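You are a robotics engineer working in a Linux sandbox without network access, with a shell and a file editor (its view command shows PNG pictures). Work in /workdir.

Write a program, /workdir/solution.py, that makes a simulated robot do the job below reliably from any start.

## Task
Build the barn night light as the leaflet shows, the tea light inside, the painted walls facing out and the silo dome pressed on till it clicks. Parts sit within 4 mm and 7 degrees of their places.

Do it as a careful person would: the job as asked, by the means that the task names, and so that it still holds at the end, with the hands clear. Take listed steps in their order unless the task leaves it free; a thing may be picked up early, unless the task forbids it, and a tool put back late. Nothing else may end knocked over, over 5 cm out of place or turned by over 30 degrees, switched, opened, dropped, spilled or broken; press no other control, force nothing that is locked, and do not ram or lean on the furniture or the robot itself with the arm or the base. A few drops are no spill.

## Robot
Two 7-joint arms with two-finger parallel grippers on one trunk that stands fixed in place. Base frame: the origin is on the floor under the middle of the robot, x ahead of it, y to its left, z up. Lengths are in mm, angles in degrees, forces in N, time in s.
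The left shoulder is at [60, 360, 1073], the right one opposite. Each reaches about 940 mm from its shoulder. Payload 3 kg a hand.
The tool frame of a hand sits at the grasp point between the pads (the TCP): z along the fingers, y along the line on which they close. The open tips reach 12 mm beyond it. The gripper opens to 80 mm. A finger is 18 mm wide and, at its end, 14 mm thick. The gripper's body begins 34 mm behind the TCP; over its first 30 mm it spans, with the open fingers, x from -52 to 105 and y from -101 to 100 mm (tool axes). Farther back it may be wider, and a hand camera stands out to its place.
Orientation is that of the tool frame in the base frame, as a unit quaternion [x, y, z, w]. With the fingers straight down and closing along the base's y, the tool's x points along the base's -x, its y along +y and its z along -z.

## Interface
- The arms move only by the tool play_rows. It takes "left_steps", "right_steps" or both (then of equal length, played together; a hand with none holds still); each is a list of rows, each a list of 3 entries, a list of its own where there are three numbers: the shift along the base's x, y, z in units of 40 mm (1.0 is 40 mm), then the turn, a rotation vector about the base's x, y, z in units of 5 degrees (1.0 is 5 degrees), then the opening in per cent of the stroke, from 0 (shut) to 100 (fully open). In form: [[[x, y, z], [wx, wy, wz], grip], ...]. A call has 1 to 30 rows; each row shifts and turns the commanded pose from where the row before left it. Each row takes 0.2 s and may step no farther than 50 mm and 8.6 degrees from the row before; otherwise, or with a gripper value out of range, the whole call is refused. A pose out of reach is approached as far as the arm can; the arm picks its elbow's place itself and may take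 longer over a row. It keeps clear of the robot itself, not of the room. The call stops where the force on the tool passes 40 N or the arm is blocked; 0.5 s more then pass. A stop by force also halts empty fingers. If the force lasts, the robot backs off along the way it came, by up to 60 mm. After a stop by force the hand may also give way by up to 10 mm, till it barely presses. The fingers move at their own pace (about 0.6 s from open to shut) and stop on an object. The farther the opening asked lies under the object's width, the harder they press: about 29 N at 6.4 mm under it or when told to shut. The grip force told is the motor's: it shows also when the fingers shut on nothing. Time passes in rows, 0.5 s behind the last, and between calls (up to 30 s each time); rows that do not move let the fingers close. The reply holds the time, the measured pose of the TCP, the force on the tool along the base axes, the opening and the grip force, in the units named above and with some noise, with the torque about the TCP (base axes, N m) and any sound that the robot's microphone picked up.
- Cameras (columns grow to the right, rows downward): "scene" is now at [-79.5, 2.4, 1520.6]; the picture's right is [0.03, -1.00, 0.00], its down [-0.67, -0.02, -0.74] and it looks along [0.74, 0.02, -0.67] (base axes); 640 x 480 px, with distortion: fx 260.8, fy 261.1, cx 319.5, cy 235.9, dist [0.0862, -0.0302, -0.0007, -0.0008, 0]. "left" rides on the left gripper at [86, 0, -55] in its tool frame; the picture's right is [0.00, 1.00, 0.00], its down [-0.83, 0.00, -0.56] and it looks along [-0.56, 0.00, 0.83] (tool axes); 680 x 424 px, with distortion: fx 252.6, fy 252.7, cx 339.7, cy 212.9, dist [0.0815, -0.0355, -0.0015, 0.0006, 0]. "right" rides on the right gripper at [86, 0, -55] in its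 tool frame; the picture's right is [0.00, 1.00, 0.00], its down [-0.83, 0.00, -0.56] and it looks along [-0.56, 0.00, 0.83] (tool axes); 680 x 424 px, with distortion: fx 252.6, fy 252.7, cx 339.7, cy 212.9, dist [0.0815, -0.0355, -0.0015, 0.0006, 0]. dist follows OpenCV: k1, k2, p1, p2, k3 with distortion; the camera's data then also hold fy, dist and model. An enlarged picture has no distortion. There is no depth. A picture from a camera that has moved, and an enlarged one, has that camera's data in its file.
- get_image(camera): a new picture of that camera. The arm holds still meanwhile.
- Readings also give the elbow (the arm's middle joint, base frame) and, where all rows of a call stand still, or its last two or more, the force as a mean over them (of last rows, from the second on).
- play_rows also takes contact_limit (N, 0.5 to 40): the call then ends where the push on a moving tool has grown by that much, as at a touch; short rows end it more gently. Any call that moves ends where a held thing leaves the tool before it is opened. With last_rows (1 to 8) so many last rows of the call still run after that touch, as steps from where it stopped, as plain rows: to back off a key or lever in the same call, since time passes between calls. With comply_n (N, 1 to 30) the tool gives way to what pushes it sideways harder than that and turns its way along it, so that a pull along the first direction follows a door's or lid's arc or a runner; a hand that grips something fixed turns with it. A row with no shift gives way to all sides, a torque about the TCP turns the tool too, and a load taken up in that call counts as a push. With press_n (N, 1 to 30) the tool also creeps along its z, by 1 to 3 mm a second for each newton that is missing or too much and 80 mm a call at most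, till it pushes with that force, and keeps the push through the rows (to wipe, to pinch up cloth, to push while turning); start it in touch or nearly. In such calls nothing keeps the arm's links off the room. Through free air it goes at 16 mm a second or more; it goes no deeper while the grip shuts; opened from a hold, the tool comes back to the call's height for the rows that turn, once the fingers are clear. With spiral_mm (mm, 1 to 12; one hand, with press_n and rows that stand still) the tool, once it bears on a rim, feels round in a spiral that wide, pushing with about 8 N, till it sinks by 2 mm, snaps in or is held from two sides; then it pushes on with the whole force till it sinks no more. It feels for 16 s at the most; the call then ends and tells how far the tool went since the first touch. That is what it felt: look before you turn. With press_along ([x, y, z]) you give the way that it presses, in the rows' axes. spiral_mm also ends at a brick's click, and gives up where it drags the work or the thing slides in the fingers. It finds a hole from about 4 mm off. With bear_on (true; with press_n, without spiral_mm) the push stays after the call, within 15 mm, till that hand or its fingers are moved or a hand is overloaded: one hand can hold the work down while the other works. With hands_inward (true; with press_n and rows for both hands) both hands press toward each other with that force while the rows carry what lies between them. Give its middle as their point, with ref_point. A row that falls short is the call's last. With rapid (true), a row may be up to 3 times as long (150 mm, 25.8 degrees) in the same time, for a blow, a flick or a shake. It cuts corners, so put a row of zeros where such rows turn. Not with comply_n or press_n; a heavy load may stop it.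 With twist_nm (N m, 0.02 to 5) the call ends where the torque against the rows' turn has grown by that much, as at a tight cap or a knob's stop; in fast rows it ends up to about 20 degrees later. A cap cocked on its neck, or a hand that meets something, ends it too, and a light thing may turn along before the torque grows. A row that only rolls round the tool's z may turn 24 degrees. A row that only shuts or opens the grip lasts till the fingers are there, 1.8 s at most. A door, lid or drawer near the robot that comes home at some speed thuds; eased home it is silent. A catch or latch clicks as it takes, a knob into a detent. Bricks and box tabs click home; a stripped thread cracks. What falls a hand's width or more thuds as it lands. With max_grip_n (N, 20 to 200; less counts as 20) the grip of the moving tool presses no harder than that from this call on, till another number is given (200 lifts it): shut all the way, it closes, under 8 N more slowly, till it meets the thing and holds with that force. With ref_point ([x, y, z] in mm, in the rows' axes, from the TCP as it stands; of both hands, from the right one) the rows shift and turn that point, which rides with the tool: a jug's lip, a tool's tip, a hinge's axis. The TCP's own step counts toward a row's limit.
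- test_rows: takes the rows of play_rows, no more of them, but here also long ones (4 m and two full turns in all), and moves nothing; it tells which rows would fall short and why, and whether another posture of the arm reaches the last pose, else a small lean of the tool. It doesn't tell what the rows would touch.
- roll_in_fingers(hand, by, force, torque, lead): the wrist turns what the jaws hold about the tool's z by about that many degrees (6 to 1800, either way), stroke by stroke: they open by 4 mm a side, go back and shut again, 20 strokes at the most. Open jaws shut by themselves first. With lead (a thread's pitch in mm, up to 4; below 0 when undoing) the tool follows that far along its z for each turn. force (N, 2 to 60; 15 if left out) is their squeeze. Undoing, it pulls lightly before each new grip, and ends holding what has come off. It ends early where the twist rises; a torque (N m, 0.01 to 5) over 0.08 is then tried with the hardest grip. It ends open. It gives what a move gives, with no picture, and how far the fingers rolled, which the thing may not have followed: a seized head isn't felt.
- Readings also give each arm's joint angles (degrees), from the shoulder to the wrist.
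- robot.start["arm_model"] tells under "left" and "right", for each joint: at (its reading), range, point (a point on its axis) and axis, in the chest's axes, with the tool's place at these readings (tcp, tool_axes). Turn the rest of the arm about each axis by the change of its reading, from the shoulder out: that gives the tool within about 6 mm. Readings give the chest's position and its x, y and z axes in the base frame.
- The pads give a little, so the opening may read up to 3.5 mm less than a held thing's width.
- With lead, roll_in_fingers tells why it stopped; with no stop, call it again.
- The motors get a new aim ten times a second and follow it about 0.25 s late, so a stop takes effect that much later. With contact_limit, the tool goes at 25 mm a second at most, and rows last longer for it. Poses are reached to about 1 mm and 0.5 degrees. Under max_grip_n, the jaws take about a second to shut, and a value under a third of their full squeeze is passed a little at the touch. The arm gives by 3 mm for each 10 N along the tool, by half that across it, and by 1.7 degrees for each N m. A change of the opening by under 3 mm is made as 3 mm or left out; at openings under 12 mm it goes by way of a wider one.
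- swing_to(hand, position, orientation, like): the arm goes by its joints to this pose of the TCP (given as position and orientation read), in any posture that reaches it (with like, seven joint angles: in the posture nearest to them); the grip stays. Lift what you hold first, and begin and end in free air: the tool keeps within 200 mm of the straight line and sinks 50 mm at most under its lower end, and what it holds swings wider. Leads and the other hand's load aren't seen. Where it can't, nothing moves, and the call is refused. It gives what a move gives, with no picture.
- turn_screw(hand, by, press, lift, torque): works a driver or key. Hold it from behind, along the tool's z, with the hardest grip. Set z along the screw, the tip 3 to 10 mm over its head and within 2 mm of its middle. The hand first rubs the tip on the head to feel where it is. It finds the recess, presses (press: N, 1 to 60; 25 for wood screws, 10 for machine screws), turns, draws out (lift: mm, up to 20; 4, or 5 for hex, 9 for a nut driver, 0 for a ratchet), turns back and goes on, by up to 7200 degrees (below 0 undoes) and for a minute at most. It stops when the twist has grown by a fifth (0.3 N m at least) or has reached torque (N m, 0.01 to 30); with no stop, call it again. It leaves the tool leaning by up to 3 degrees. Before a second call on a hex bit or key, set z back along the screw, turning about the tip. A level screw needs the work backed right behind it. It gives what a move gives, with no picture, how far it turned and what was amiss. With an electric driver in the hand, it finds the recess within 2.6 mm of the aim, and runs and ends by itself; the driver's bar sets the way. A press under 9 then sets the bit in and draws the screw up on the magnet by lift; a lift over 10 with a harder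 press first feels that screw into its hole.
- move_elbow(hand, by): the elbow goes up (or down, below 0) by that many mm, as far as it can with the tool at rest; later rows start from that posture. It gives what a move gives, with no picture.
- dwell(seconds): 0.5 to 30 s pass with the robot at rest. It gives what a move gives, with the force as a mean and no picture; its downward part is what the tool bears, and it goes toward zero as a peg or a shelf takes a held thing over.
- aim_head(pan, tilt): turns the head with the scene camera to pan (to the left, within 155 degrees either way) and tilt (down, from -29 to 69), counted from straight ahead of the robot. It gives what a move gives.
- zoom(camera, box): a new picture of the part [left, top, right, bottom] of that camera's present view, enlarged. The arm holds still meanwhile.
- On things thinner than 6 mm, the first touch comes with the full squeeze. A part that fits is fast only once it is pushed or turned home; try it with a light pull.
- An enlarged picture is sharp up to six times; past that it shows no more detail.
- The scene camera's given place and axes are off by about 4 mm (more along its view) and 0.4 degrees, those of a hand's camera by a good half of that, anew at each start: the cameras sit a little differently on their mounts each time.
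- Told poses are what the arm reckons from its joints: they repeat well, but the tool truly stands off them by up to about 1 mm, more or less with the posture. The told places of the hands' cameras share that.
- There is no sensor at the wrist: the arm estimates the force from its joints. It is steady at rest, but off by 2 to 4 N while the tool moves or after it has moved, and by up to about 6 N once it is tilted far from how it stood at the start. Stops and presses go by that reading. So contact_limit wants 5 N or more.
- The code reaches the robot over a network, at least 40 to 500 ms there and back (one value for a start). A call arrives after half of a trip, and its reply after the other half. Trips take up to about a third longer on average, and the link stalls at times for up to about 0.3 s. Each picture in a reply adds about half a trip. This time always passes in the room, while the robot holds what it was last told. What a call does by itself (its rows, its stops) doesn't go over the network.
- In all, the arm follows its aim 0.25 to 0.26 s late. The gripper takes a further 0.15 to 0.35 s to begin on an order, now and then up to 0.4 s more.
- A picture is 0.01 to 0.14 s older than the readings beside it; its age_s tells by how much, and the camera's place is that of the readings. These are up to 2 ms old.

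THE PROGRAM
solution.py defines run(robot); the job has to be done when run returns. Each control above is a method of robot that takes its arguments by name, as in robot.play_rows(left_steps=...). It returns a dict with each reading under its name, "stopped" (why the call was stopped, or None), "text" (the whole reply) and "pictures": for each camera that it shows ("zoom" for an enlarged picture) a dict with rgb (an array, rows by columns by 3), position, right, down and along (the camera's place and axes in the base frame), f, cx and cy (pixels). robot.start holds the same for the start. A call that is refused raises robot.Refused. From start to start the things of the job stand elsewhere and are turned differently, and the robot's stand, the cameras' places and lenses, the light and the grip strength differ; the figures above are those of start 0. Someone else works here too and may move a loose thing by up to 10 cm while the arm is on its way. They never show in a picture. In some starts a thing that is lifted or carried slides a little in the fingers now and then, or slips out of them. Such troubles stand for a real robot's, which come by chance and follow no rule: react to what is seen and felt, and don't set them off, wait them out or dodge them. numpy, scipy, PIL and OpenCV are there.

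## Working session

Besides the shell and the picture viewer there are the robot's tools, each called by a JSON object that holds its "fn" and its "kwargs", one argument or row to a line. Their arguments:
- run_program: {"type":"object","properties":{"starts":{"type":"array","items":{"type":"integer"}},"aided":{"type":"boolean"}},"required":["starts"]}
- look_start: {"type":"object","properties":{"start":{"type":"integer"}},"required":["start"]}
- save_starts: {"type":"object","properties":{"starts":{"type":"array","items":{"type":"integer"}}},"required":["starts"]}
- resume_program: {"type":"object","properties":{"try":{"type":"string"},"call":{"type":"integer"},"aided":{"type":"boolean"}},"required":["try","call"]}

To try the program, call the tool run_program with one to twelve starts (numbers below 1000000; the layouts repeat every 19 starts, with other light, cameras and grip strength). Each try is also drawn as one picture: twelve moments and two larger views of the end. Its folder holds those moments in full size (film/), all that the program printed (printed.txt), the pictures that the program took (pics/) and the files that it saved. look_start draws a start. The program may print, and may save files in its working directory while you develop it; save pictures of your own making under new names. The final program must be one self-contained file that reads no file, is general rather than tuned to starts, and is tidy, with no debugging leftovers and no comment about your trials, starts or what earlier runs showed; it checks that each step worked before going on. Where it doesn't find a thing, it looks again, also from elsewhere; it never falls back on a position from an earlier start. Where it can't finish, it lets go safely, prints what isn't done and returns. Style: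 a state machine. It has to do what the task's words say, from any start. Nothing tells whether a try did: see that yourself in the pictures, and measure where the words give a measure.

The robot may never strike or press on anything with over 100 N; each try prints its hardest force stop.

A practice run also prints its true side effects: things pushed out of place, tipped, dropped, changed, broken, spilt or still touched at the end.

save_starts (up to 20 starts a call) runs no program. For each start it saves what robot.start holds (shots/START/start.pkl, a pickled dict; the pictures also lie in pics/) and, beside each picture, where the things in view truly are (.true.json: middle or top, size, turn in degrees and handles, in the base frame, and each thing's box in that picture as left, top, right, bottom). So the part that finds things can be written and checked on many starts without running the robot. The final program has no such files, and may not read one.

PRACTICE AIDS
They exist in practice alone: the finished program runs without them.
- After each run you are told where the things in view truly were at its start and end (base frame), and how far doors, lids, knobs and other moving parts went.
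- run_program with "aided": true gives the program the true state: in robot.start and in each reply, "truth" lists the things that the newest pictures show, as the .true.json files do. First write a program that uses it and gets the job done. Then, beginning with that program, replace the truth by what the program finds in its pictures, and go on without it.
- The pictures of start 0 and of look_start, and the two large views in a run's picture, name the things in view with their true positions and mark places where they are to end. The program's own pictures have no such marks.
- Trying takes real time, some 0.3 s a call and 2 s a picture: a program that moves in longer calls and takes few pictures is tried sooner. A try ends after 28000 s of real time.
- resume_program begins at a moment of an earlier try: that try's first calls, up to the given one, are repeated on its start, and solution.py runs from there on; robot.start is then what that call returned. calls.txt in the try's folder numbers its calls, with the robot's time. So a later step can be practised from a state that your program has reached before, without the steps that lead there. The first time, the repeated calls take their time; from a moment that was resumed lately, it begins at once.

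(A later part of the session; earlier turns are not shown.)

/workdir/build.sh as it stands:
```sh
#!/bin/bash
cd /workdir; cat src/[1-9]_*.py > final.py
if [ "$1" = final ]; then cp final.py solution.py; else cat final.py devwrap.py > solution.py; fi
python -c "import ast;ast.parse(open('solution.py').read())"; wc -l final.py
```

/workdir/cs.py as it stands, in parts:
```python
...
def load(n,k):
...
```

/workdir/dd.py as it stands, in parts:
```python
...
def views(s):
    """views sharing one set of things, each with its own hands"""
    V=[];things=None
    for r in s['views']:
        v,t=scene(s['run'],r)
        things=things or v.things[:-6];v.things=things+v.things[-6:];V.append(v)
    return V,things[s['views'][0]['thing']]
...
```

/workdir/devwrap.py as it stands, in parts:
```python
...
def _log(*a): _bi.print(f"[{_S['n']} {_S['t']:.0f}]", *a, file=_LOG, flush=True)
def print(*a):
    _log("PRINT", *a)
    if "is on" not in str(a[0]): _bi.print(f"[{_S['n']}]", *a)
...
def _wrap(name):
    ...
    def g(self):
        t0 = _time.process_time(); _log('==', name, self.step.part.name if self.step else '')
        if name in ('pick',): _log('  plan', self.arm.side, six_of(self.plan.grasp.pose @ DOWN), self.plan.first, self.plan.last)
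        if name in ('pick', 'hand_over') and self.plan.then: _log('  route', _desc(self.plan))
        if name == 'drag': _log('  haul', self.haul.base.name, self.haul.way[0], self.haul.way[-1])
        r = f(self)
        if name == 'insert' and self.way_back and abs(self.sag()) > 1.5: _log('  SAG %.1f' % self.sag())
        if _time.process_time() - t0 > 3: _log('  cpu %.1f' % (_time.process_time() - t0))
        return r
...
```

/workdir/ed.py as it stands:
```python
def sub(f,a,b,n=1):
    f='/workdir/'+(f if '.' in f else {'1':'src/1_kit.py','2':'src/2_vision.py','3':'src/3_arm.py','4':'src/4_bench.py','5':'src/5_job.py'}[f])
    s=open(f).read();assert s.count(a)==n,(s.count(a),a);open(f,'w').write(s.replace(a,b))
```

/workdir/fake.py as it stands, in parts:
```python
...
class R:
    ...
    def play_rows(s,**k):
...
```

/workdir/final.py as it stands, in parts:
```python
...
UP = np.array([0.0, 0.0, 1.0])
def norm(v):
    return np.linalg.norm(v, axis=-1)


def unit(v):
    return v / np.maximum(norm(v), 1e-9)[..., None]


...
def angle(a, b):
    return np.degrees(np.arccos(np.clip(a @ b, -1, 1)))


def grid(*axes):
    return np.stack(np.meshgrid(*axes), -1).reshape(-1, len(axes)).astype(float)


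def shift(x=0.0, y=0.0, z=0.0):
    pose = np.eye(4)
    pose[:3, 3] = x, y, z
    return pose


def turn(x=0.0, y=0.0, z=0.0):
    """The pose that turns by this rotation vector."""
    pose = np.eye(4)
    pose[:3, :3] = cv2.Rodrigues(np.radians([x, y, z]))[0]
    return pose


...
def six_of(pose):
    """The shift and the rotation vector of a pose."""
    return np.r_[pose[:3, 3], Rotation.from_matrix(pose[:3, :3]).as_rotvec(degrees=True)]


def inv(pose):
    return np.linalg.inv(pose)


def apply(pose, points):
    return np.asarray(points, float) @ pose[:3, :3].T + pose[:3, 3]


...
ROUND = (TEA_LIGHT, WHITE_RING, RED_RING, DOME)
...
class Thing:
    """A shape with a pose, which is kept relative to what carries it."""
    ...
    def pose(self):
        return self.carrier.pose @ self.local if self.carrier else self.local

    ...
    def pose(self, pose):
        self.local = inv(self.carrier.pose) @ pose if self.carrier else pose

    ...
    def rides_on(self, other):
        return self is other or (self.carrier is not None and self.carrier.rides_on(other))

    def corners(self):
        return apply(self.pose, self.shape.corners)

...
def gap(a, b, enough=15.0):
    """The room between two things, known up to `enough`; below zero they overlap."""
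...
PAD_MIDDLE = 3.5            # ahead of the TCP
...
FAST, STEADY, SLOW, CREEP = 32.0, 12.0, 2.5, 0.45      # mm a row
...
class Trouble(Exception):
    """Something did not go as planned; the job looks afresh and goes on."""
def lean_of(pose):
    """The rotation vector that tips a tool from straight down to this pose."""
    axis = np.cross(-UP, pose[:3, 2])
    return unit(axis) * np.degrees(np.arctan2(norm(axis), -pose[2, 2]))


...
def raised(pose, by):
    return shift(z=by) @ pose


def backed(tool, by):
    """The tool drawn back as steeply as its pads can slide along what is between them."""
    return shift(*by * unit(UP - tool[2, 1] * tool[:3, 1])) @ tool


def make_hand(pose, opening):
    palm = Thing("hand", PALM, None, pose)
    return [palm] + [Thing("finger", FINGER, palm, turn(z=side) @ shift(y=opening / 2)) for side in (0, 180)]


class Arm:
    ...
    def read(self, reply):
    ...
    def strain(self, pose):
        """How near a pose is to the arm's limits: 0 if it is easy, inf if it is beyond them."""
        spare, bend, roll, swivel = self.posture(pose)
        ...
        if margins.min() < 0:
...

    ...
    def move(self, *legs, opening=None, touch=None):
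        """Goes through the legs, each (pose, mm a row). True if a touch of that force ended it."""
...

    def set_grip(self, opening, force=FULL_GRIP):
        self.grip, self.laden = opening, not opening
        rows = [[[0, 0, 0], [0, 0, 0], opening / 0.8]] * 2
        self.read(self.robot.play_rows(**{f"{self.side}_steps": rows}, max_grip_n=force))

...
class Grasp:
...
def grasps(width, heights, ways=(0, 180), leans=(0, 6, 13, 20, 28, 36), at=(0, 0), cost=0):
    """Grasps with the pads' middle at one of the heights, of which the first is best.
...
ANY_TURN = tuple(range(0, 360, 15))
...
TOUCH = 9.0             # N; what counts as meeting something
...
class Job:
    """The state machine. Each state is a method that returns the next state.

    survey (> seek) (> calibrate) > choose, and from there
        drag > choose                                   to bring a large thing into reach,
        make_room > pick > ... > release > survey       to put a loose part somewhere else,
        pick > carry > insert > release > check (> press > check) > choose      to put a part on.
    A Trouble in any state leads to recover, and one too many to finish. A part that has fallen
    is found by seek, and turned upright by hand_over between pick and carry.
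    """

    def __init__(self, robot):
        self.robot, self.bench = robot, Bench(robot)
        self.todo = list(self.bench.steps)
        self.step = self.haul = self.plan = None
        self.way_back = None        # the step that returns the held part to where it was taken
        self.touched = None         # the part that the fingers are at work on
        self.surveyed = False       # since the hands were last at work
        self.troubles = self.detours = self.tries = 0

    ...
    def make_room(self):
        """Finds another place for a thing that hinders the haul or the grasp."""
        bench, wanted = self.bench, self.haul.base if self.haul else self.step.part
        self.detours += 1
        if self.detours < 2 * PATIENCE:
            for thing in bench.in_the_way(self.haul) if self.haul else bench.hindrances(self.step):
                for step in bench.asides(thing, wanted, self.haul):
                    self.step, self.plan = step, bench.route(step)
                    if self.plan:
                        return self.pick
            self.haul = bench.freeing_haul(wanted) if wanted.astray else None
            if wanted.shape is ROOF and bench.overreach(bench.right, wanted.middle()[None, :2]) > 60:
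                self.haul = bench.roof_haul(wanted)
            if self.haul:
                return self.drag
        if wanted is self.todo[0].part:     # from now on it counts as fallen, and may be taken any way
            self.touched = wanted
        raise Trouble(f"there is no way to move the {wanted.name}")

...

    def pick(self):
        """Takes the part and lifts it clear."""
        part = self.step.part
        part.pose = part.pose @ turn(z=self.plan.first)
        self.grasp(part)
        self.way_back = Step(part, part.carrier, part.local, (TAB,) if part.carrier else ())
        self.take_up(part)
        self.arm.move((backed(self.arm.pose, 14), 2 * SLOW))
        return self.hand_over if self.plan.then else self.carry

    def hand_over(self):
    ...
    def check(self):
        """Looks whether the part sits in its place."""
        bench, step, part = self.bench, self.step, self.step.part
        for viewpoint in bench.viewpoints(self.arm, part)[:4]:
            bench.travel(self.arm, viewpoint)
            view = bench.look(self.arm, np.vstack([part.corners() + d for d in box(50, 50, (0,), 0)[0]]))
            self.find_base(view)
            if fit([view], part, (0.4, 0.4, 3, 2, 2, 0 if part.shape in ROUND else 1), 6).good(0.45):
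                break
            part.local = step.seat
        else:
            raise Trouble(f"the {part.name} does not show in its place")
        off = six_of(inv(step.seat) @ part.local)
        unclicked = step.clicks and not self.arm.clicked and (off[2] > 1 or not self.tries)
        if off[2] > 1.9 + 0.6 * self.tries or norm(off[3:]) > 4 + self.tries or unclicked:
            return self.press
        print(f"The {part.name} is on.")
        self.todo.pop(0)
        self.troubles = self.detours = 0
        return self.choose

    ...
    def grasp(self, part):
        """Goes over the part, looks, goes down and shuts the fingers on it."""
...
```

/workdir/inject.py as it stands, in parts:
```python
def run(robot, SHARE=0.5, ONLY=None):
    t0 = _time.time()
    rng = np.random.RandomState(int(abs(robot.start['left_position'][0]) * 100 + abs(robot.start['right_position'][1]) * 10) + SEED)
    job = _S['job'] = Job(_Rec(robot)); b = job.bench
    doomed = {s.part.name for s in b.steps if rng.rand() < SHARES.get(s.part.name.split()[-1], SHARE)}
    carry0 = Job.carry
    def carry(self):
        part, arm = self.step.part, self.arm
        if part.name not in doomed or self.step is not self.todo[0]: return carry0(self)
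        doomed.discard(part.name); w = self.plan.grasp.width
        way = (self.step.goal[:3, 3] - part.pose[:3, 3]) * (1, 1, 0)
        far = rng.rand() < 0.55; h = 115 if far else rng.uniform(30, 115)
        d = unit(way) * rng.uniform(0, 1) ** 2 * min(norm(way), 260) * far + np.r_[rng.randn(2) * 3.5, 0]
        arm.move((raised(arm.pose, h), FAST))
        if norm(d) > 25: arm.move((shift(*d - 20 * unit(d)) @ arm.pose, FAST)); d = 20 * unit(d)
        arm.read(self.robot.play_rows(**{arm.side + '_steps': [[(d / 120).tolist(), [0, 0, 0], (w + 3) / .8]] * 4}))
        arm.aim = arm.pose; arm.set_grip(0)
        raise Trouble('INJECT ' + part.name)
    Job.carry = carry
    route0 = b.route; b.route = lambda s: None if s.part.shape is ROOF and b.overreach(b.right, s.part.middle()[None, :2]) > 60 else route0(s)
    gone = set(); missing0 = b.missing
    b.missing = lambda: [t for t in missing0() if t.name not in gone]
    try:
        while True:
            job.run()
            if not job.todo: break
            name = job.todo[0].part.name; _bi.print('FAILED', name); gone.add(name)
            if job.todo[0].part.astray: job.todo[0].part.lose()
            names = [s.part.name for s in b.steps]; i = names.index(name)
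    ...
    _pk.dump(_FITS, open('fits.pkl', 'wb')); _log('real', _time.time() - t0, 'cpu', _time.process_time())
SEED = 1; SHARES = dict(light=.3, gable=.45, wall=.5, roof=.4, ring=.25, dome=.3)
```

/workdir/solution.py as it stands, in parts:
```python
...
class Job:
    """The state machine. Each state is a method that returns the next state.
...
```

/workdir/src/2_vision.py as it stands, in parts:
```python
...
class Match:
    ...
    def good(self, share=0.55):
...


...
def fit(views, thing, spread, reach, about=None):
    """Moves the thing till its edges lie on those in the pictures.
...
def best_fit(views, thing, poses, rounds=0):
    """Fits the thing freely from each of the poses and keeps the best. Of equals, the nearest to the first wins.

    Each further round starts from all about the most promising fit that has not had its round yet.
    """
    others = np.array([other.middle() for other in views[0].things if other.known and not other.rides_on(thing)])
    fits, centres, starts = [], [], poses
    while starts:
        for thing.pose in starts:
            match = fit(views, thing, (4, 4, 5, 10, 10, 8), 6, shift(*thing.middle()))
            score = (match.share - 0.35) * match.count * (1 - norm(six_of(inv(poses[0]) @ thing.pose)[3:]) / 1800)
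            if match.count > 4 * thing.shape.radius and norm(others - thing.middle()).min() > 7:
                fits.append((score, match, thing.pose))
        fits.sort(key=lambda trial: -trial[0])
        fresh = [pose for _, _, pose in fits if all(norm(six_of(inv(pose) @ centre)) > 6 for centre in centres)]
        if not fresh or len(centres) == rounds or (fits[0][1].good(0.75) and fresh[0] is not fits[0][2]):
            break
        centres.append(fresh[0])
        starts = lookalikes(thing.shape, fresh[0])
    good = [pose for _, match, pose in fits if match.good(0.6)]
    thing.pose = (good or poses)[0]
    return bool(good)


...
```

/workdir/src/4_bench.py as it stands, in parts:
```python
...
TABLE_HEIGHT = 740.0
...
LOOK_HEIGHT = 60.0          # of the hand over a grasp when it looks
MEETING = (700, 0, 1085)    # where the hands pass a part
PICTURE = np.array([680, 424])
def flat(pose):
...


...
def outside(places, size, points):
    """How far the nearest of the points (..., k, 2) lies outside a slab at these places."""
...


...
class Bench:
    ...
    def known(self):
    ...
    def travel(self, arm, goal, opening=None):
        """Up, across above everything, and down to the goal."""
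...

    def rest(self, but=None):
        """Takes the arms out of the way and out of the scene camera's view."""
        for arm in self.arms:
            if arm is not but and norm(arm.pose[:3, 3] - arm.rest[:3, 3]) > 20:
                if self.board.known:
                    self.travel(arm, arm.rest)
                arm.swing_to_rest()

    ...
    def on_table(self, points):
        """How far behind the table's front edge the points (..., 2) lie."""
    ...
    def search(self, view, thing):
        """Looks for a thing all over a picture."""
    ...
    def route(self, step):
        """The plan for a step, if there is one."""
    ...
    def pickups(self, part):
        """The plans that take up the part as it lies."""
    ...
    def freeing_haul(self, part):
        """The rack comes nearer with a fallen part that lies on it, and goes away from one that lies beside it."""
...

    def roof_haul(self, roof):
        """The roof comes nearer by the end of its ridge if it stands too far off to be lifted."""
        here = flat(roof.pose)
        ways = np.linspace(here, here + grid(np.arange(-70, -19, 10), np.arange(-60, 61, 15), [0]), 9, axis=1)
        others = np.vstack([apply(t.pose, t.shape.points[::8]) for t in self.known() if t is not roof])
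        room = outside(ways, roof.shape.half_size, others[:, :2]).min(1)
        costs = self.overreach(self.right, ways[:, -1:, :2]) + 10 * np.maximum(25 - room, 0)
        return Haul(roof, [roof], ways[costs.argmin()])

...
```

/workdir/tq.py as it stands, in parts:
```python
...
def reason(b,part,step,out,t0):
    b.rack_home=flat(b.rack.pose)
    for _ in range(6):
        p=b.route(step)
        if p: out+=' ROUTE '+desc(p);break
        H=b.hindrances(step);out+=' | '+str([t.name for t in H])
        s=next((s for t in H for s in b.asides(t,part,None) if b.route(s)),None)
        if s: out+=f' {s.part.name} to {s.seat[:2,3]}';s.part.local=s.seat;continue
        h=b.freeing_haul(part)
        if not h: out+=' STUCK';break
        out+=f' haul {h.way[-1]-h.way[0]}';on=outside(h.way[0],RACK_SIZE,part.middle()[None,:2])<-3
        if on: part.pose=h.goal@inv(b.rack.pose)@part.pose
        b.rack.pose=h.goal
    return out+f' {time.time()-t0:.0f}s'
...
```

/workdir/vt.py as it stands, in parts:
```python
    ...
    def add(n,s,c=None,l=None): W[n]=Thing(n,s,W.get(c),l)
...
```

```bash
cd /workdir && cat > dist.py <<'E'
import glob,re,sys,numpy as np
rows=[]
for d in sorted(glob.glob('runs/02[3-9]_start*')+glob.glob('runs/03*')):
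    try: L=open(d+'/log.txt').read().split('\n')
    except: continue
    pos=None;cur=None
    for l in L:
        m=re.search(r'play_ .*?-> \[(.*?)\]',l)
        if m: pos=np.array(eval(m[1]))
        m=re.search(r'== (\w+) (.*)',l)
        if m: part=m[2]
        if 'PRINT' in l and ('INJECT' in l or 'left the tool' in l):
            if cur: rows.append(cur)
            cur=[part,pos,None]
        m=re.search(r'best#.*True.*@ \[(.*?)\].*true-err',l)
        if m and cur and cur[2] is None: cur[2]=np.array(m[1].split(),float)
    if cur: rows.append(cur)
for k in 'light gable wall roof cupola heart ring dome sunflower pine fence'.split():
    print(k,' '.join(f"{p[2]:.0f}:"+(f"{(e-p)[0]:.0f},{(e-p)[1]:.0f}" if e is not None else 'X') for n,p,e in sorted((r for r in rows if k in r[0]),key=lambda r:r[1][2])))
E
python dist.py
```

```text
light 815:5,3 820:-0,-4 844:-1,2 856:2,0 862:3,7 880:12,8 888:-17,-1 888:-16,-7 912:2,30
gable 891:65,-21 893:-45,5 898:61,36 919:56,45 934:0,3 949:66,-23 961:66,-33 962:X 964:-123,-220 970:25,13 970:-56,47 970:43,-364 971:4,10 971:4,18 971:69,13 972:-3,46 972:19,-16 982:21,111
wall 829:-1,1 831:-1,-0 851:-2,3 865:-35,-8 866:-5,-2 871:-41,4 873:4,2 891:-40,-2 894:-5,76 896:-25,126 903:58,31 907:-0,1 911:57,-22 912:-2,8 921:60,16 933:49,5 938:-23,-87 939:X 939:-11,11 939:36,10 940:1,75 940:-4,-130 944:38,-135 945:X 946:-95,201 947:34,-187 947:54,-44 955:0,14
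roof 885:8,2 919:8,0 933:4,-15 934:-2,-1 934:15,-35 935:5,-13 935:20,13
cupola 836:54,-50 893:-2,-21 894:-27,25 894:-4,-20 894:2,-18 894:16,-14 894:-39,-17 894:-6,-18 894:-4,-19 894:0,-17 894:2,-16 894:-2,-20 894:-3,-17 909:-94,21 915:-4,15 916:-38,-105
heart 839:X 866:-104,77 868:49,28 872:X 878:32,0 883:-22,2 896:21,-3 914:-33,55 915:-87,58 915:24,12 915:18,5
ring 783:X 784:X 836:X 842:-1,-3 844:X 848:X 857:X 865:-2,-4 874:5,-7 878:X 885:-4,6 886:3,1 891:0,6 897:X 897:0,-10 898:X 899:X 899:X 903:-15,13 919:-5,4 923:15,29 929:X 936:16,11
dome 802:X 818:X 868:-12,761 868:X 869:-42,756 883:X 884:X 884:X 884:X 884:X
sunflower 853:1,-2 856:-16,-2 856:42,-13 862:1,6 862:-2,18 863:-5,4 897:1,2 906:4,2 907:-52,15 916:-23,7 919:138,23 920:6,-19 921:-20,29 923:-32,-52 926:47,-18 932:48,85 932:89,9 932:-42,59 932:3,34 932:3,22 932:-72,22 933:4,-19 933:-40,33 933:-25,41 933:80,131 933:4,14 949:15,33 1016:-4,96 1016:1,0
pine 871:-19,53 880:48,-6 894:14,36 908:-50,66 914:-3,11 923:-7,-0 930:39,51 938:-41,34 940:13,-17 945:-56,-11 948:-0,9 950:13,107 950:12,-32 950:1,21 950:-5,14 950:-56,88 958:-10,88 958:-13,-40 958:-0,27 959:3,17 959:-39,-37 960:38,187 1025:32,-88 1132:53,7
fence 835:12,70 839:-3,1 841:-5,2 844:-55,-59 847:-32,0 856:-18,-109 862:5,-3 895:-49,5 900:-9,-4 904:35,0 905:X 913:X 913:X 913:-13,151 914:-36,21 914:-1,16 914:29,125 914:58,22 914:-2,14 918:-1,15 918:-105,22 918:X 919:12,8 919:-0,-3 997:1,1
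```

```bash
cd /workdir && python - <<'E'
import json,glob,collections
D=collections.defaultdict(list)
for f in glob.glob('shots/*/pics/*scene*.true.json'):
    J=json.load(open(f));J=J if isinstance(J,list) else J.get('things',J)
    for t in J: D[t['name']].append((t.get('centre') or t.get('top'),t.get('size')))
import numpy as np
for k,v in D.items():
    c=np.array([x[0] for x in v if x[0]]);print(k,len(v),c.min(0),c.max(0),v[0][1])
E
cat data/tf.txt | tail -n +9; cat data/tl.txt
```

```text
barn base board 19 [762. -72. 801.] [844. 106. 801.] [320.0, 176.0, 122.0]
barn gable 38 [794. 190. 802.] [970. 546. 802.] [96.0, 8.0, 107.0]
barn side wall 38 [725. 198. 780.] [903. 527. 780.] [79.0, 8.0, 63.0]
plywood pine 38 [649. 171. 791.] [852. 553. 791.] [40.0, 8.0, 84.0]
plywood sunflower 38 [663. 239. 782.] [827. 485. 782.] [31.0, 8.0, 66.0]
picket fence 38 [589. 197. 772.] [786. 532. 772.] [56.0, 8.0, 46.0]
battery tea light 19 [ 585. -116.  757.] [674.  65. 757.] [36.0, 36.0, 35.0]
barn roof 19 [ 817. -379.  777.] [ 941. -157.  777.] [116.0, 108.0, 74.0]
cupola 19 [589. -59. 754.] [687. 215. 754.] [34.0, 34.0, 28.0]
heart finial 19 [605. 279. 768.] [755. 450. 768.] [26.0, 8.0, 39.0]
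silo ring 19 [ 581. -265.  755.] [668. -20. 755.] [46.0, 46.0, 30.0]cat: data/tl.txt: No such file or directory
```

```bash
cd /workdir && cat > chk.py <<'E'
import glob,re,collections,numpy as np,sys
D=collections.defaultdict(list)
for d in sorted(glob.glob('runs/02[3-9]_start*')+glob.glob('runs/03*')):
    try: L=open(d+'/log.txt').read().split('\n')
    except: continue
    for a,b in zip(L,L[1:]):
        m=re.search(r'PRINT The (.*) is on',b);f=re.search(r' (\S+)/(\d+)/(\S+) \[(.*?)\]',a)
        if m and f: D[m[1]].append([float(f[1]),int(f[2]),float(f[3]),*map(float,f[4].split()),int(d[5:8])*1000+int(d.split('start')[1])])
for k,v in D.items():
    v=np.array(v);xy=np.hypot(v[:,3],v[:,4]);print(k,len(v),'share',np.sort(v[:,0])[:3],'n',v[:,1].min(),'least',np.sort(v[:,2])[:3],'xy',np.sort(xy)[-3:].round(1),int(v[xy.argmax(),-1]),'z',v[:,5].min(),v[:,5].max())
E
python chk.py;  cat data/tf.txt | tail -n +9; cat data/tl.txt
```

```text
tea light 48 share [0.5  0.89 0.91] n 108.0 least [0.41 0.8  0.86] xy [0.6 0.6 0.8] 28059 z -2.0 0.86
front gable 46 share [0.84 0.85 0.85] n 500.0 least [0.82 0.83 0.83] xy [0.4 0.4 0.5] 27051 z -0.27 0.38
back gable 43 share [0.82 0.83 0.83] n 492.0 least [0.76 0.77 0.78] xy [0.4 0.5 0.5] 27049 z -0.73 0.38
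left wall 40 share [0.72 0.76 0.8 ] n 342.0 least [0.5  0.63 0.64] xy [0.8 0.8 0.8] 28064 z -0.1 2.5
right wall 42 share [0.78 0.8  0.83] n 366.0 least [0.46 0.5  0.57] xy [0.6 0.7 0.9] 23003 z -0.12 1.98
roof 41 share [0.9 0.9 0.9] n 223.0 least [0.82 0.82 0.83] xy [0.8 0.9 0.9] 27051 z -1.37 1.31
cupola 41 share [0.82 0.85 0.85] n 121.0 least [0.72 0.75 0.77] xy [0.4 0.4 0.4] 27038 z -0.56 0.21
lower white ring 43 share [0.88 0.93 0.93] n 95.0 least [0.84 0.87 0.9 ] xy [0.5 0.5 0.5] 28056 z -0.18 1.21
red ring 43 share [0.8  0.85 0.86] n 84.0 least [0.59 0.69 0.72] xy [0.5 0.5 0.5] 23000 z -0.85 0.51
upper white ring 43 share [0.91 0.93 0.94] n 93.0 least [0.87 0.88 0.89] xy [0.6 0.6 0.7] 23001 z 0.03 1.25
dome 43 share [0.97 0.99 0.99] n 70.0 least [0.93 0.94 0.94] xy [0.4 0.4 0.5] 23003 z 0.09 1.14
left sunflower 41 share [0.55 0.58 0.61] n 81.0 least [0.29 0.46 0.53] xy [0.2 0.3 0.3] 28063 z -0.56 0.59
right sunflower 43 share [0.72 0.73 0.73] n 77.0 least [0.62 0.62 0.62] xy [0.3 0.3 0.3] 27051 z -0.98 0.7
right pine 41 share [0.88 0.89 0.89] n 56.0 least [0.7  0.75 0.76] xy [0.3 0.4 0.4] 27049 z -2.58 -0.26
left pine 42 share [0.85 0.92 0.92] n 64.0 least [0.44 0.67 0.78] xy [0.3 0.3 0.3] 27050 z -0.77 1.43
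left fence 41 share [0.6  0.64 0.71] n 118.0 least [0.52 0.53 0.54] xy [0.3 0.4 0.6] 26041 z -0.15 0.89
right fence 40 share [0.71 0.71 0.71] n 118.0 least [0.62 0.63 0.63] xy [0.3 0.3 0.4] 23013 z -0.21 0.53
heart 35 share [0.82 0.84 0.85] n 58.0 least [0.72 0.76 0.76] xy [0.2 0.2 0.2] 26044 z 0.07 1.01cat: data/tl.txt: No such file or directory
```

```bash
cd /workdir && pkill -f tl.py; pkill -f tf.py; sleep 1; pkill -f tl.py; cat data/tf.txt | tail -n +9; sed -n 1,100p src/1_kit.py; sed -n 268,330p src/1_kit.py
```

```text
"""Builds the barn night light as its leaflet shows.

The things are known as models made of convex solids. Their poses come from
fitting the models' edges to the pictures; the same models serve to choose
grasps that are in reach and touch nothing else. The job itself is the state
machine `Job` at the end of this file.

Units are mm, degrees and N. A pose is a 4 x 4 matrix. Seen from its front, a
thing's own x runs to the right, its y to the back and its z up.
"""
import itertools
from dataclasses import dataclass, replace

import cv2
import numpy as np
from scipy.ndimage import gaussian_filter1d, maximum_filter
from scipy.optimize import least_squares
from scipy.spatial import ConvexHull
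from scipy.spatial.transform import Rotation

# ---------------------------------------------------------------------- poses

UP = np.array([0.0, 0.0, 1.0])


def norm(v):
    return np.linalg.norm(v, axis=-1)


def unit(v):
    return v / np.maximum(norm(v), 1e-9)[..., None]


def wrap(degrees):
    return (degrees + 180) % 360 - 180


def angle(a, b):
    return np.degrees(np.arccos(np.clip(a @ b, -1, 1)))


def grid(*axes):
    return np.stack(np.meshgrid(*axes), -1).reshape(-1, len(axes)).astype(float)


def shift(x=0.0, y=0.0, z=0.0):
    pose = np.eye(4)
    pose[:3, 3] = x, y, z
    return pose


def turn(x=0.0, y=0.0, z=0.0):
    """The pose that turns by this rotation vector."""
    pose = np.eye(4)
    pose[:3, :3] = cv2.Rodrigues(np.radians([x, y, z]))[0]
    return pose


def motion(six):
    return shift(*six[:3]) @ turn(*six[3:])


def six_of(pose):
    """The shift and the rotation vector of a pose."""
    return np.r_[pose[:3, 3], Rotation.from_matrix(pose[:3, :3]).as_rotvec(degrees=True)]


def inv(pose):
    return np.linalg.inv(pose)


def apply(pose, points):
    return np.asarray(points, float) @ pose[:3, :3].T + pose[:3, 3]


def yaw_of(pose):
    return np.degrees(np.arctan2(pose[1, 0], pose[0, 0]))


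# --------------------------------------------------------------------- shapes

OAK, BIRCH, HOLE = (185, 130, 72), (210, 175, 122), (70, 42, 22)
RED, WHITE, SLATE = (170, 40, 35), (235, 230, 218), (76, 77, 81)
GREEN, YELLOW, BROWN = (45, 115, 60), (240, 180, 40), (80, 45, 25)
PINK, BLACK, STEEL = (215, 55, 115), (40, 38, 36), (200, 198, 190)


class Shape:
    """A union of convex solids, each given as (corners, colour)."""

    def __init__(self, *solids):
        planes, edges, owners = [], [], []
        for corners, _ in solids:
            hull = ConvexHull(corners)
            planes.append(np.unique(hull.equations.round(5), axis=0))
            edges.append(np.vstack(self._edge_samples(hull)))
            owners += [len(planes) - 1] * len(edges[-1])
        self.planes = np.vstack(planes)
        counts = [len(p) for p in planes]
        self.first_plane = np.cumsum([0] + counts[:-1])
    def __init__(self, name, shape, carrier=None, local=None):
        self.name, self.shape, self.carrier, self.local = name, shape, carrier, local
        self.astray = False         # it may lie any way up and on anything
        self.last_pose = shift(700, 0, 0)

    @property
    def known(self):
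        return self.local is not None and (self.carrier is None or self.carrier.known)

    @property
    def pose(self):
        return self.carrier.pose @ self.local if self.carrier else self.local

    @pose.setter
    def pose(self, pose):
        self.local = inv(self.carrier.pose) @ pose if self.carrier else pose

    def hand_to(self, carrier):
        pose = self.pose
        self.carrier = carrier
        self.pose = pose

    def lose(self):
        if self.known:
            self.last_pose = self.pose
        self.carrier = self.local = None

    def root(self):
        return self.carrier.root() if self.carrier else self

    def rides_on(self, other):
        return self is other or (self.carrier is not None and self.carrier.rides_on(other))

    def corners(self):
        return apply(self.pose, self.shape.corners)

    def middle(self):
        return apply(self.pose, self.shape.middle)

    def edges_from(self, eye):
        """The points and tangents of the edges that are turned toward the eye."""
        shape, pose = self.shape, self.pose
        facing = ((apply(inv(pose), eye) - shape.points)[:, None] * shape.normals).sum(2) > 0
        drawn = np.where(shape.sharp, facing.any(1), facing[:, 0] != facing[:, 1])
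        return apply(pose, shape.points[drawn]), shape.tangents[drawn] @ pose[:3, :3].T


def gap(a, b, enough=15.0):
    """The room between two things, known up to `enough`; below zero they overlap."""
    room = enough
    if norm(a.middle() - b.middle()) < a.shape.radius + b.shape.radius + enough:
        for one, other in (a, b), (b, a):
            points = apply(inv(other.pose) @ one.pose, one.shape.points)
            near = (abs(points - other.shape.middle) < other.shape.half_size + enough).all(1)
            if near.any():
                room = min(room, other.shape.distance(points[near]))
    return room
```

```bash
cd /workdir && export OMP_NUM_THREADS=1; python - <<'E'
from ed import sub
sub('2','''    others = np.array([other.middle() for other in views[0].things if other.known and not other.rides_on(thing)])
    fits, centres, starts = [], [], poses
    while starts:
''','''    def plausible():
        others = [other for other in views[0].things if other.known and not other.rides_on(thing)]
        return thing.corners()[:, 2].min() > views[0].table_height - 5 and all(
            norm(other.middle() - thing.middle()) > 7 and gap(thing, other, 0) > -6 for other in others)

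    fits, centres, starts = [], [], poses
    while True:
''')
sub('2','''            if match.count > 4 * thing.shape.radius and norm(others - thing.middle()).min() > 7:
                fits.append((score, match, thing.pose))
''','''            if match.count > 4 * thing.shape.radius and (not match.good(0.6) or plausible()):
                fits.append((score, match, thing.pose))
''')
sub('3','''    def set_grip(self''','''    def wipe(self, way):
        """Goes that way while pressing down lightly."""
        count = int(norm(way) / 7) + 1
        rows = [[(way / count / 40).tolist(), [0, 0, 0], self.grip / 0.8]] * count
        self.read(self.robot.play_rows(**{f"{self.side}_steps": rows}, press_n=8, press_along=[0, 0, -1]))

    def set_grip(self''')
sub('4','''MEETING = ''','''EDGE_ROOM = 150.0           # from the table's edge, lest a part that slips should go to the floor
MEETING = ''')
sub('4','''    def rest(self, but=None):''','''    def stays_clear(self, things, way, room):
        """Whether the things, shifted this way, keep that room from all others, or as much as they have now."""
        for thing in things:
            stages = [Thing(thing.name, thing.shape, None, shift(*way * k / 8) @ thing.pose) for k in range(9)]
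            for other in self.known():
                gaps = [room] if other in things else [gap(stage, other) for stage in stages]
                if min(gaps) < min(gaps[0] - 1, room):
                    return False
        return True

    def draw_in(self, arm, part):
        """Lifts a part that is near the table's edge away from it."""
        inward = EDGE_ROOM - self.on_table(arm.pose[:2, 3])
        if inward > 20:
            arm.move((raised(arm.pose, 20), FAST))
            for way in grid([inward], [0], (60, 100, 140)):
                if arm.strain(shift(*way) @ arm.pose) < 1 and self.stays_clear(arm.hand + [part], way, 15):
                    arm.move((shift(*way) @ arm.pose, FAST))
                    break

    def rest(self, but=None):''')
sub('4','''    def roof_haul(self, roof):''','''    def slide_for(self, step):
        """How the shut fingers can slide a fallen plate to where it can be taken up: their plan and their way."""
        part, start, middle = step.part, step.part.pose, step.part.middle()
        face, floor = start[:3, 1] * np.sign(start[2, 1]), part.corners()[:, 2].min()
        if part.shape.half_size[1] > 8 or face[2] < 0.75:
            return None, None
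        laid = shift(*middle[:2], floor + 4) @ turn(*unit(np.cross(face, UP)) * angle(face, UP)) @ shift(*-middle)
        slabs = [slab for slab in (self.board, self.rack) if abs(slab.pose[2, 3] - floor) < 3]
        tips = [Grasp(inv(start) @ shift(*middle) @ tip.pose, 0, tip.cost, 0)
                for tip in grasps(0, (16 - PAD_MIDDLE,), ANY_TURN, (0, 20, 40))]
        for length, heading in itertools.product(range(35, 180, 35), np.radians(range(0, 360, 20))):
            way = length * np.array([np.cos(heading), np.sin(heading), 0])
            end = (middle + way)[None, :2]
            borne = floor < TABLE_HEIGHT + 3 or any(outside(flat(s.pose), s.shape.half_size, end) < -15 for s in slabs)
            if borne and self.on_table(end) > 40 and self.stays_clear([part], way, -1):
                part.pose = shift(*way) @ laid @ start
                will_do = all(gap(part, other) > -3 for other in self.known() if other is not part) and self.route(step)
                part.pose = start
                plan = will_do and self.plan(part, part, tips, start, shift(*way) @ start)
                if plan and self.stays_clear(make_hand(start @ plan.grasp.pose, 0) + [part], way, 1):
                    return plan, way
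        return None, None

    def roof_haul(self, roof):''')
sub('5','''            self.haul = bench.freeing_haul(wanted) if wanted.astray else None
''','''            if wanted.astray:
                self.step = self.todo[0]
                self.plan, self.way = bench.slide_for(self.step)
                if self.plan:
                    return self.slide
            self.haul = bench.freeing_haul(wanted) if wanted.astray else None
''')
sub('5','''    def pick(self):''','''    def slide(self):
        """Slides a fallen plate into the open, with the fingertips pressed on it."""
        bench, arm, part = self.bench, self.arm, self.step.part
        tool = part.pose @ self.plan.grasp.pose
        bench.rest(but=arm)
        bench.travel(arm, raised(tool, 20), 0)
        arm.move((raised(tool, 3), SLOW), (raised(tool, -1), CREEP), touch=TOUCH)
        if arm.pose[2, 3] - tool[2, 3] > 9:
            raise Trouble(f"the hand met something over the {part.name}")
        arm.wipe(self.way)
        part.pose = shift(*self.way) @ part.pose
        arm.move((raised(arm.pose, LOOK_HEIGHT), STEADY))
        return self.survey

    def pick(self):''')
sub('5','''        self.arm.move((backed(self.arm.pose, 14), 2 * SLOW))
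''','''        self.arm.move((backed(self.arm.pose, 14), 2 * SLOW))
        self.bench.draw_in(self.arm, part)
''')
sub('5','self.step = self.haul = self.plan = None','self.step = self.haul = self.plan = self.way = None')
sub('5','''        pick > carry''','''        make_room > slide > survey                      to get at a fallen plate,
        pick > carry''')
sub('5','''            if fit([view], part, (0.4, 0.4, 3, 2, 2, 0 if part.shape in ROUND else 1), 6).good(0.45):
                break
''','''            match = fit([view], part, (0.4, 0.4, 3, 2, 2, 0 if part.shape in ROUND else 1), 6)
            off = six_of(inv(step.seat) @ part.local)
            if match.good(0.45) and norm(off[:2]) < 3:
                break
''')
sub('5','''        off = six_of(inv(step.seat) @ part.local)
        unclicked''','''        unclicked''')
sub('tq.py','''        h=b.freeing_haul(part)
''','''        t1=time.time();p,w=b.slide_for(step);out+=f' ({time.time()-t1:.0f}s)'
        if p: out+=f' SLIDE {w} {p.arm.side} lean {norm(lean_of(part.pose@p.grasp.pose)):.0f} c{p.cost:.1f}';break
        h=b.freeing_haul(part)
''')
E
./build.sh; python tq.py 28_65:399 28_60:216 28_58:325 28_62:886 28_54:267:0 28_58:172:0
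```

```text
2074 final.py
28_65:399 heart err 1.3 tilt 90/90 29s | [] (31s) haul [ 0. 60.  0.] | [] (36s) SLIDE [32.89 11.97  0.  ] left lean 0 c1.8 155s
28_60:216 right wall err 1.4 tilt 67/67 25s | [] (2s) SLIDE [35.  0.  0.] left lean 20 c2.5 28s
28_58:325 right wall err 1.0 tilt 90/90 32s | [] (17s) SLIDE [ -6.08 -34.47   0.  ] right lean 40 c3.4 50s
28_62:886 right pine err 0.4 tilt 90/90 18s | [] (60s) STUCK 87s
28_54:267:0 left wall err 0.9 tilt 90/90 32s ROUTE r w54 @[39 6 27] c3.5 > l w8 @[0 0 48] c0.5 39s
28_58:172:0 left wall err 0.2 tilt 16/16 34s ROUTE l w8 @[0 0 48] c0.5 34s
```

```bash
cd /workdir && export OMP_NUM_THREADS=1; python - <<'E'
from ed import sub
s=open('src/4_bench.py').read();a=s.index('    def slide_for');b=s.index('    def roof_haul')
sub('4',s[a:b],'''    def slide_for(self, part):
        """How the shut fingers can slide a fallen plate to where it can be taken up: their plan and their way."""
        start, middle, floor = part.pose, part.middle(), part.corners()[:, 2].min()
        face, best, bound = start[:3, 1] * np.sign(start[2, 1]), (None, None), np.inf
        if part.shape.half_size[1] > 8 or face[2] < 0.75:
            return best
        laid = shift(*middle[:2], floor + 4) @ turn(*unit(np.cross(face, UP)) * angle(face, UP)) @ shift(*-middle)
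        slabs = [slab for slab in (self.board, self.rack) if abs(slab.pose[2, 3] - floor) < 3]
        tips = [Grasp(inv(start) @ shift(*middle) @ tip.pose, 0, tip.cost, 0)
                for tip in grasps(0, (16 - PAD_MIDDLE,), ANY_TURN, (0, 20, 40))]
        for length, heading in itertools.product(range(35, 180, 35), range(0, 360, 20)):
            way = apply(turn(z=heading), (length, 0, 0))
            end = (middle + way)[None, :2]
            borne = floor < TABLE_HEIGHT + 3 or any(outside(flat(s.pose), s.shape.half_size, end) < -15 for s in slabs)
            if not (borne and self.on_table(end) > 40 and self.stays_clear([part], way, -1)):
                continue
            part.pose = shift(*way) @ laid @ start
            free = all(gap(part, other) > -3 for other in self.known() if other is not part)
            cost = length / 70 + min((plan.cost for plan in self.pickups(part)) if free else (), default=np.inf)
            part.pose = start
            plan = cost < bound and self.plan(part, part, tips, start, shift(*way) @ start)
            if plan and cost + plan.cost < bound and self.stays_clear([part, *make_hand(start @ plan.hold, 0)], way, 0):
                best, bound = (plan, way), cost + plan.cost
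        return best

''')
sub('5','bench.slide_for(self.step)','bench.slide_for(wanted)')
sub('tq.py','slide_for(step)','slide_for(part)')
E
./build.sh; python tq.py 28_65:399 28_60:216 28_58:325;  (python tf.py > data/tf.txt 2>&1; python tl.py > data/tl.txt 2>&1) > /dev/null 2>&1 &
```

```text
2076 final.py
28_65:399 heart err 1.3 tilt 90/90 29s | [] (5s) haul [ 0. 60.  0.] | [] (46s) SLIDE [26.81 22.5   0.  ] left lean 0 c1.8 145s
28_60:216 right wall err 1.4 tilt 67/67 25s | [] (15s) SLIDE [35.  0.  0.] left lean 20 c2.5 41s
28_58:325 right wall err 1.0 tilt 90/90 31s | [] (60s) SLIDE [-12.16 -68.94   0.  ] right lean 40 c3.4 93s
```

```bash
cd /workdir && cp inject.py inject_old.py && python - <<'E'
s=open('inject.py').read()
a=s.index('    carry0 = Job.carry');b=s.index('    gone = set()')
s=s[:a]+'''    take0, play0, due = Job.take_up, job.robot.play_rows, []
    def take_up(self, part):
        take0(self, part); due.clear()
        if part.name in doomed and self.step is self.todo[0]:
            doomed.discard(part.name); due[:] = _S['t'] + rng.choice([3, 3, 3.5, 4, 4, 4, 4.5, 5, 5, 6, 6, 7, 7, 8, 8, 9, 10]) + rng.rand() - 1, self.arm, self.plan.grasp.width, part
    def play_rows(**k):
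        if not due or due[1].side + '_steps' not in k or len(k) > 1: return play0(**k)
        when, arm, w, part = due; key = arm.side + '_steps'; rows = k[key]; n = max(int((when - _S['t']) / 0.2), 0)
        if n >= len(rows): return play0(**k)
        due.clear(); j = np.r_[rng.randn(2) * 0.03, 0]
        rows = rows[max(n - 26, 0):n] + [[(np.add(r[0], j)).tolist(), r[1], (w + 3) / .8] for r in (rows[n:] + [[[0] * 3, [0] * 3, 0]] * 4)[:4]]
        arm.read(play0(**{key: rows})); arm.aim = arm.pose; arm.set_grip(0)
        raise Trouble('INJECT ' + part.name)
    Job.take_up = take_up; job.robot.play_rows = play_rows
    choose0, slid = Job.choose, set()
    def choose(self):
        part = self.todo[0].part if self.todo else None
        if FORCE_SLIDE and part and part.astray and part.name not in slid and len(slid) < FORCE_SLIDE and abs(part.pose[2, 1]) > 0.75:
            self.step, self.touched = self.todo[0], None; self.plan, self.way = b.slide_for(part)
            if self.plan: slid.add(part.name); return self.slide
        return choose0(self)
    Job.choose = choose
'''+s[b:]
s=s.replace('SEED = 1;','SEED = 2; FORCE_SLIDE = 2;')
open('inject.py','w').write(s)
from ed import sub
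sub('devwrap.py',"        if name == 'drag':","        if name == 'slide': _log('  SLIDE', self.step.part.name, self.step.part.middle(), 'face %.0f' % angle(self.step.part.pose[:3, 1], UP), 'to', self.step.part.middle() + self.way, self.arm.side, 'lean %.0f' % norm(lean_of(self.step.part.pose @ self.plan.hold)))\n        if name == 'drag':")
E
./build.sh; export OMP_NUM_THREADS=1; python fake.py 0 7 2>&1 | tail -5; cat inject.py >> solution.py; cat data/tf.txt
```

```text
2076 final.py
0 HAUL rack [730. 338. -98.]>[722. 362. -98.]; HAUL board [ 803.   -0. -101.]>[ 788.   25. -104.]; aside cupola r [ 628. -396.]; HAUL board [ 788.   25. -104.]>[660.  65. -98.]; All parts are on. {} sim 980s calls 382 cpu 20
7 HAUL rack [736. 287. -99.]>[728. 311. -99.]; aside cupola r [ 556. -204.]; HAUL board [813. -54. -99.]>[ 767.  -15. -112.]; aside cupola r [ 556. -456.]; HAUL board [ 767.  -15. -112.]>[ 628.   20. -100.]; All parts are on. {} sim 1008s calls 394 cpu 20
50
('28_54', 250) left wall 0.81/1027/0.78 at [659.97 290.84 783.57] site [619.24 304.2 ] low 758 gap -2 41s
```

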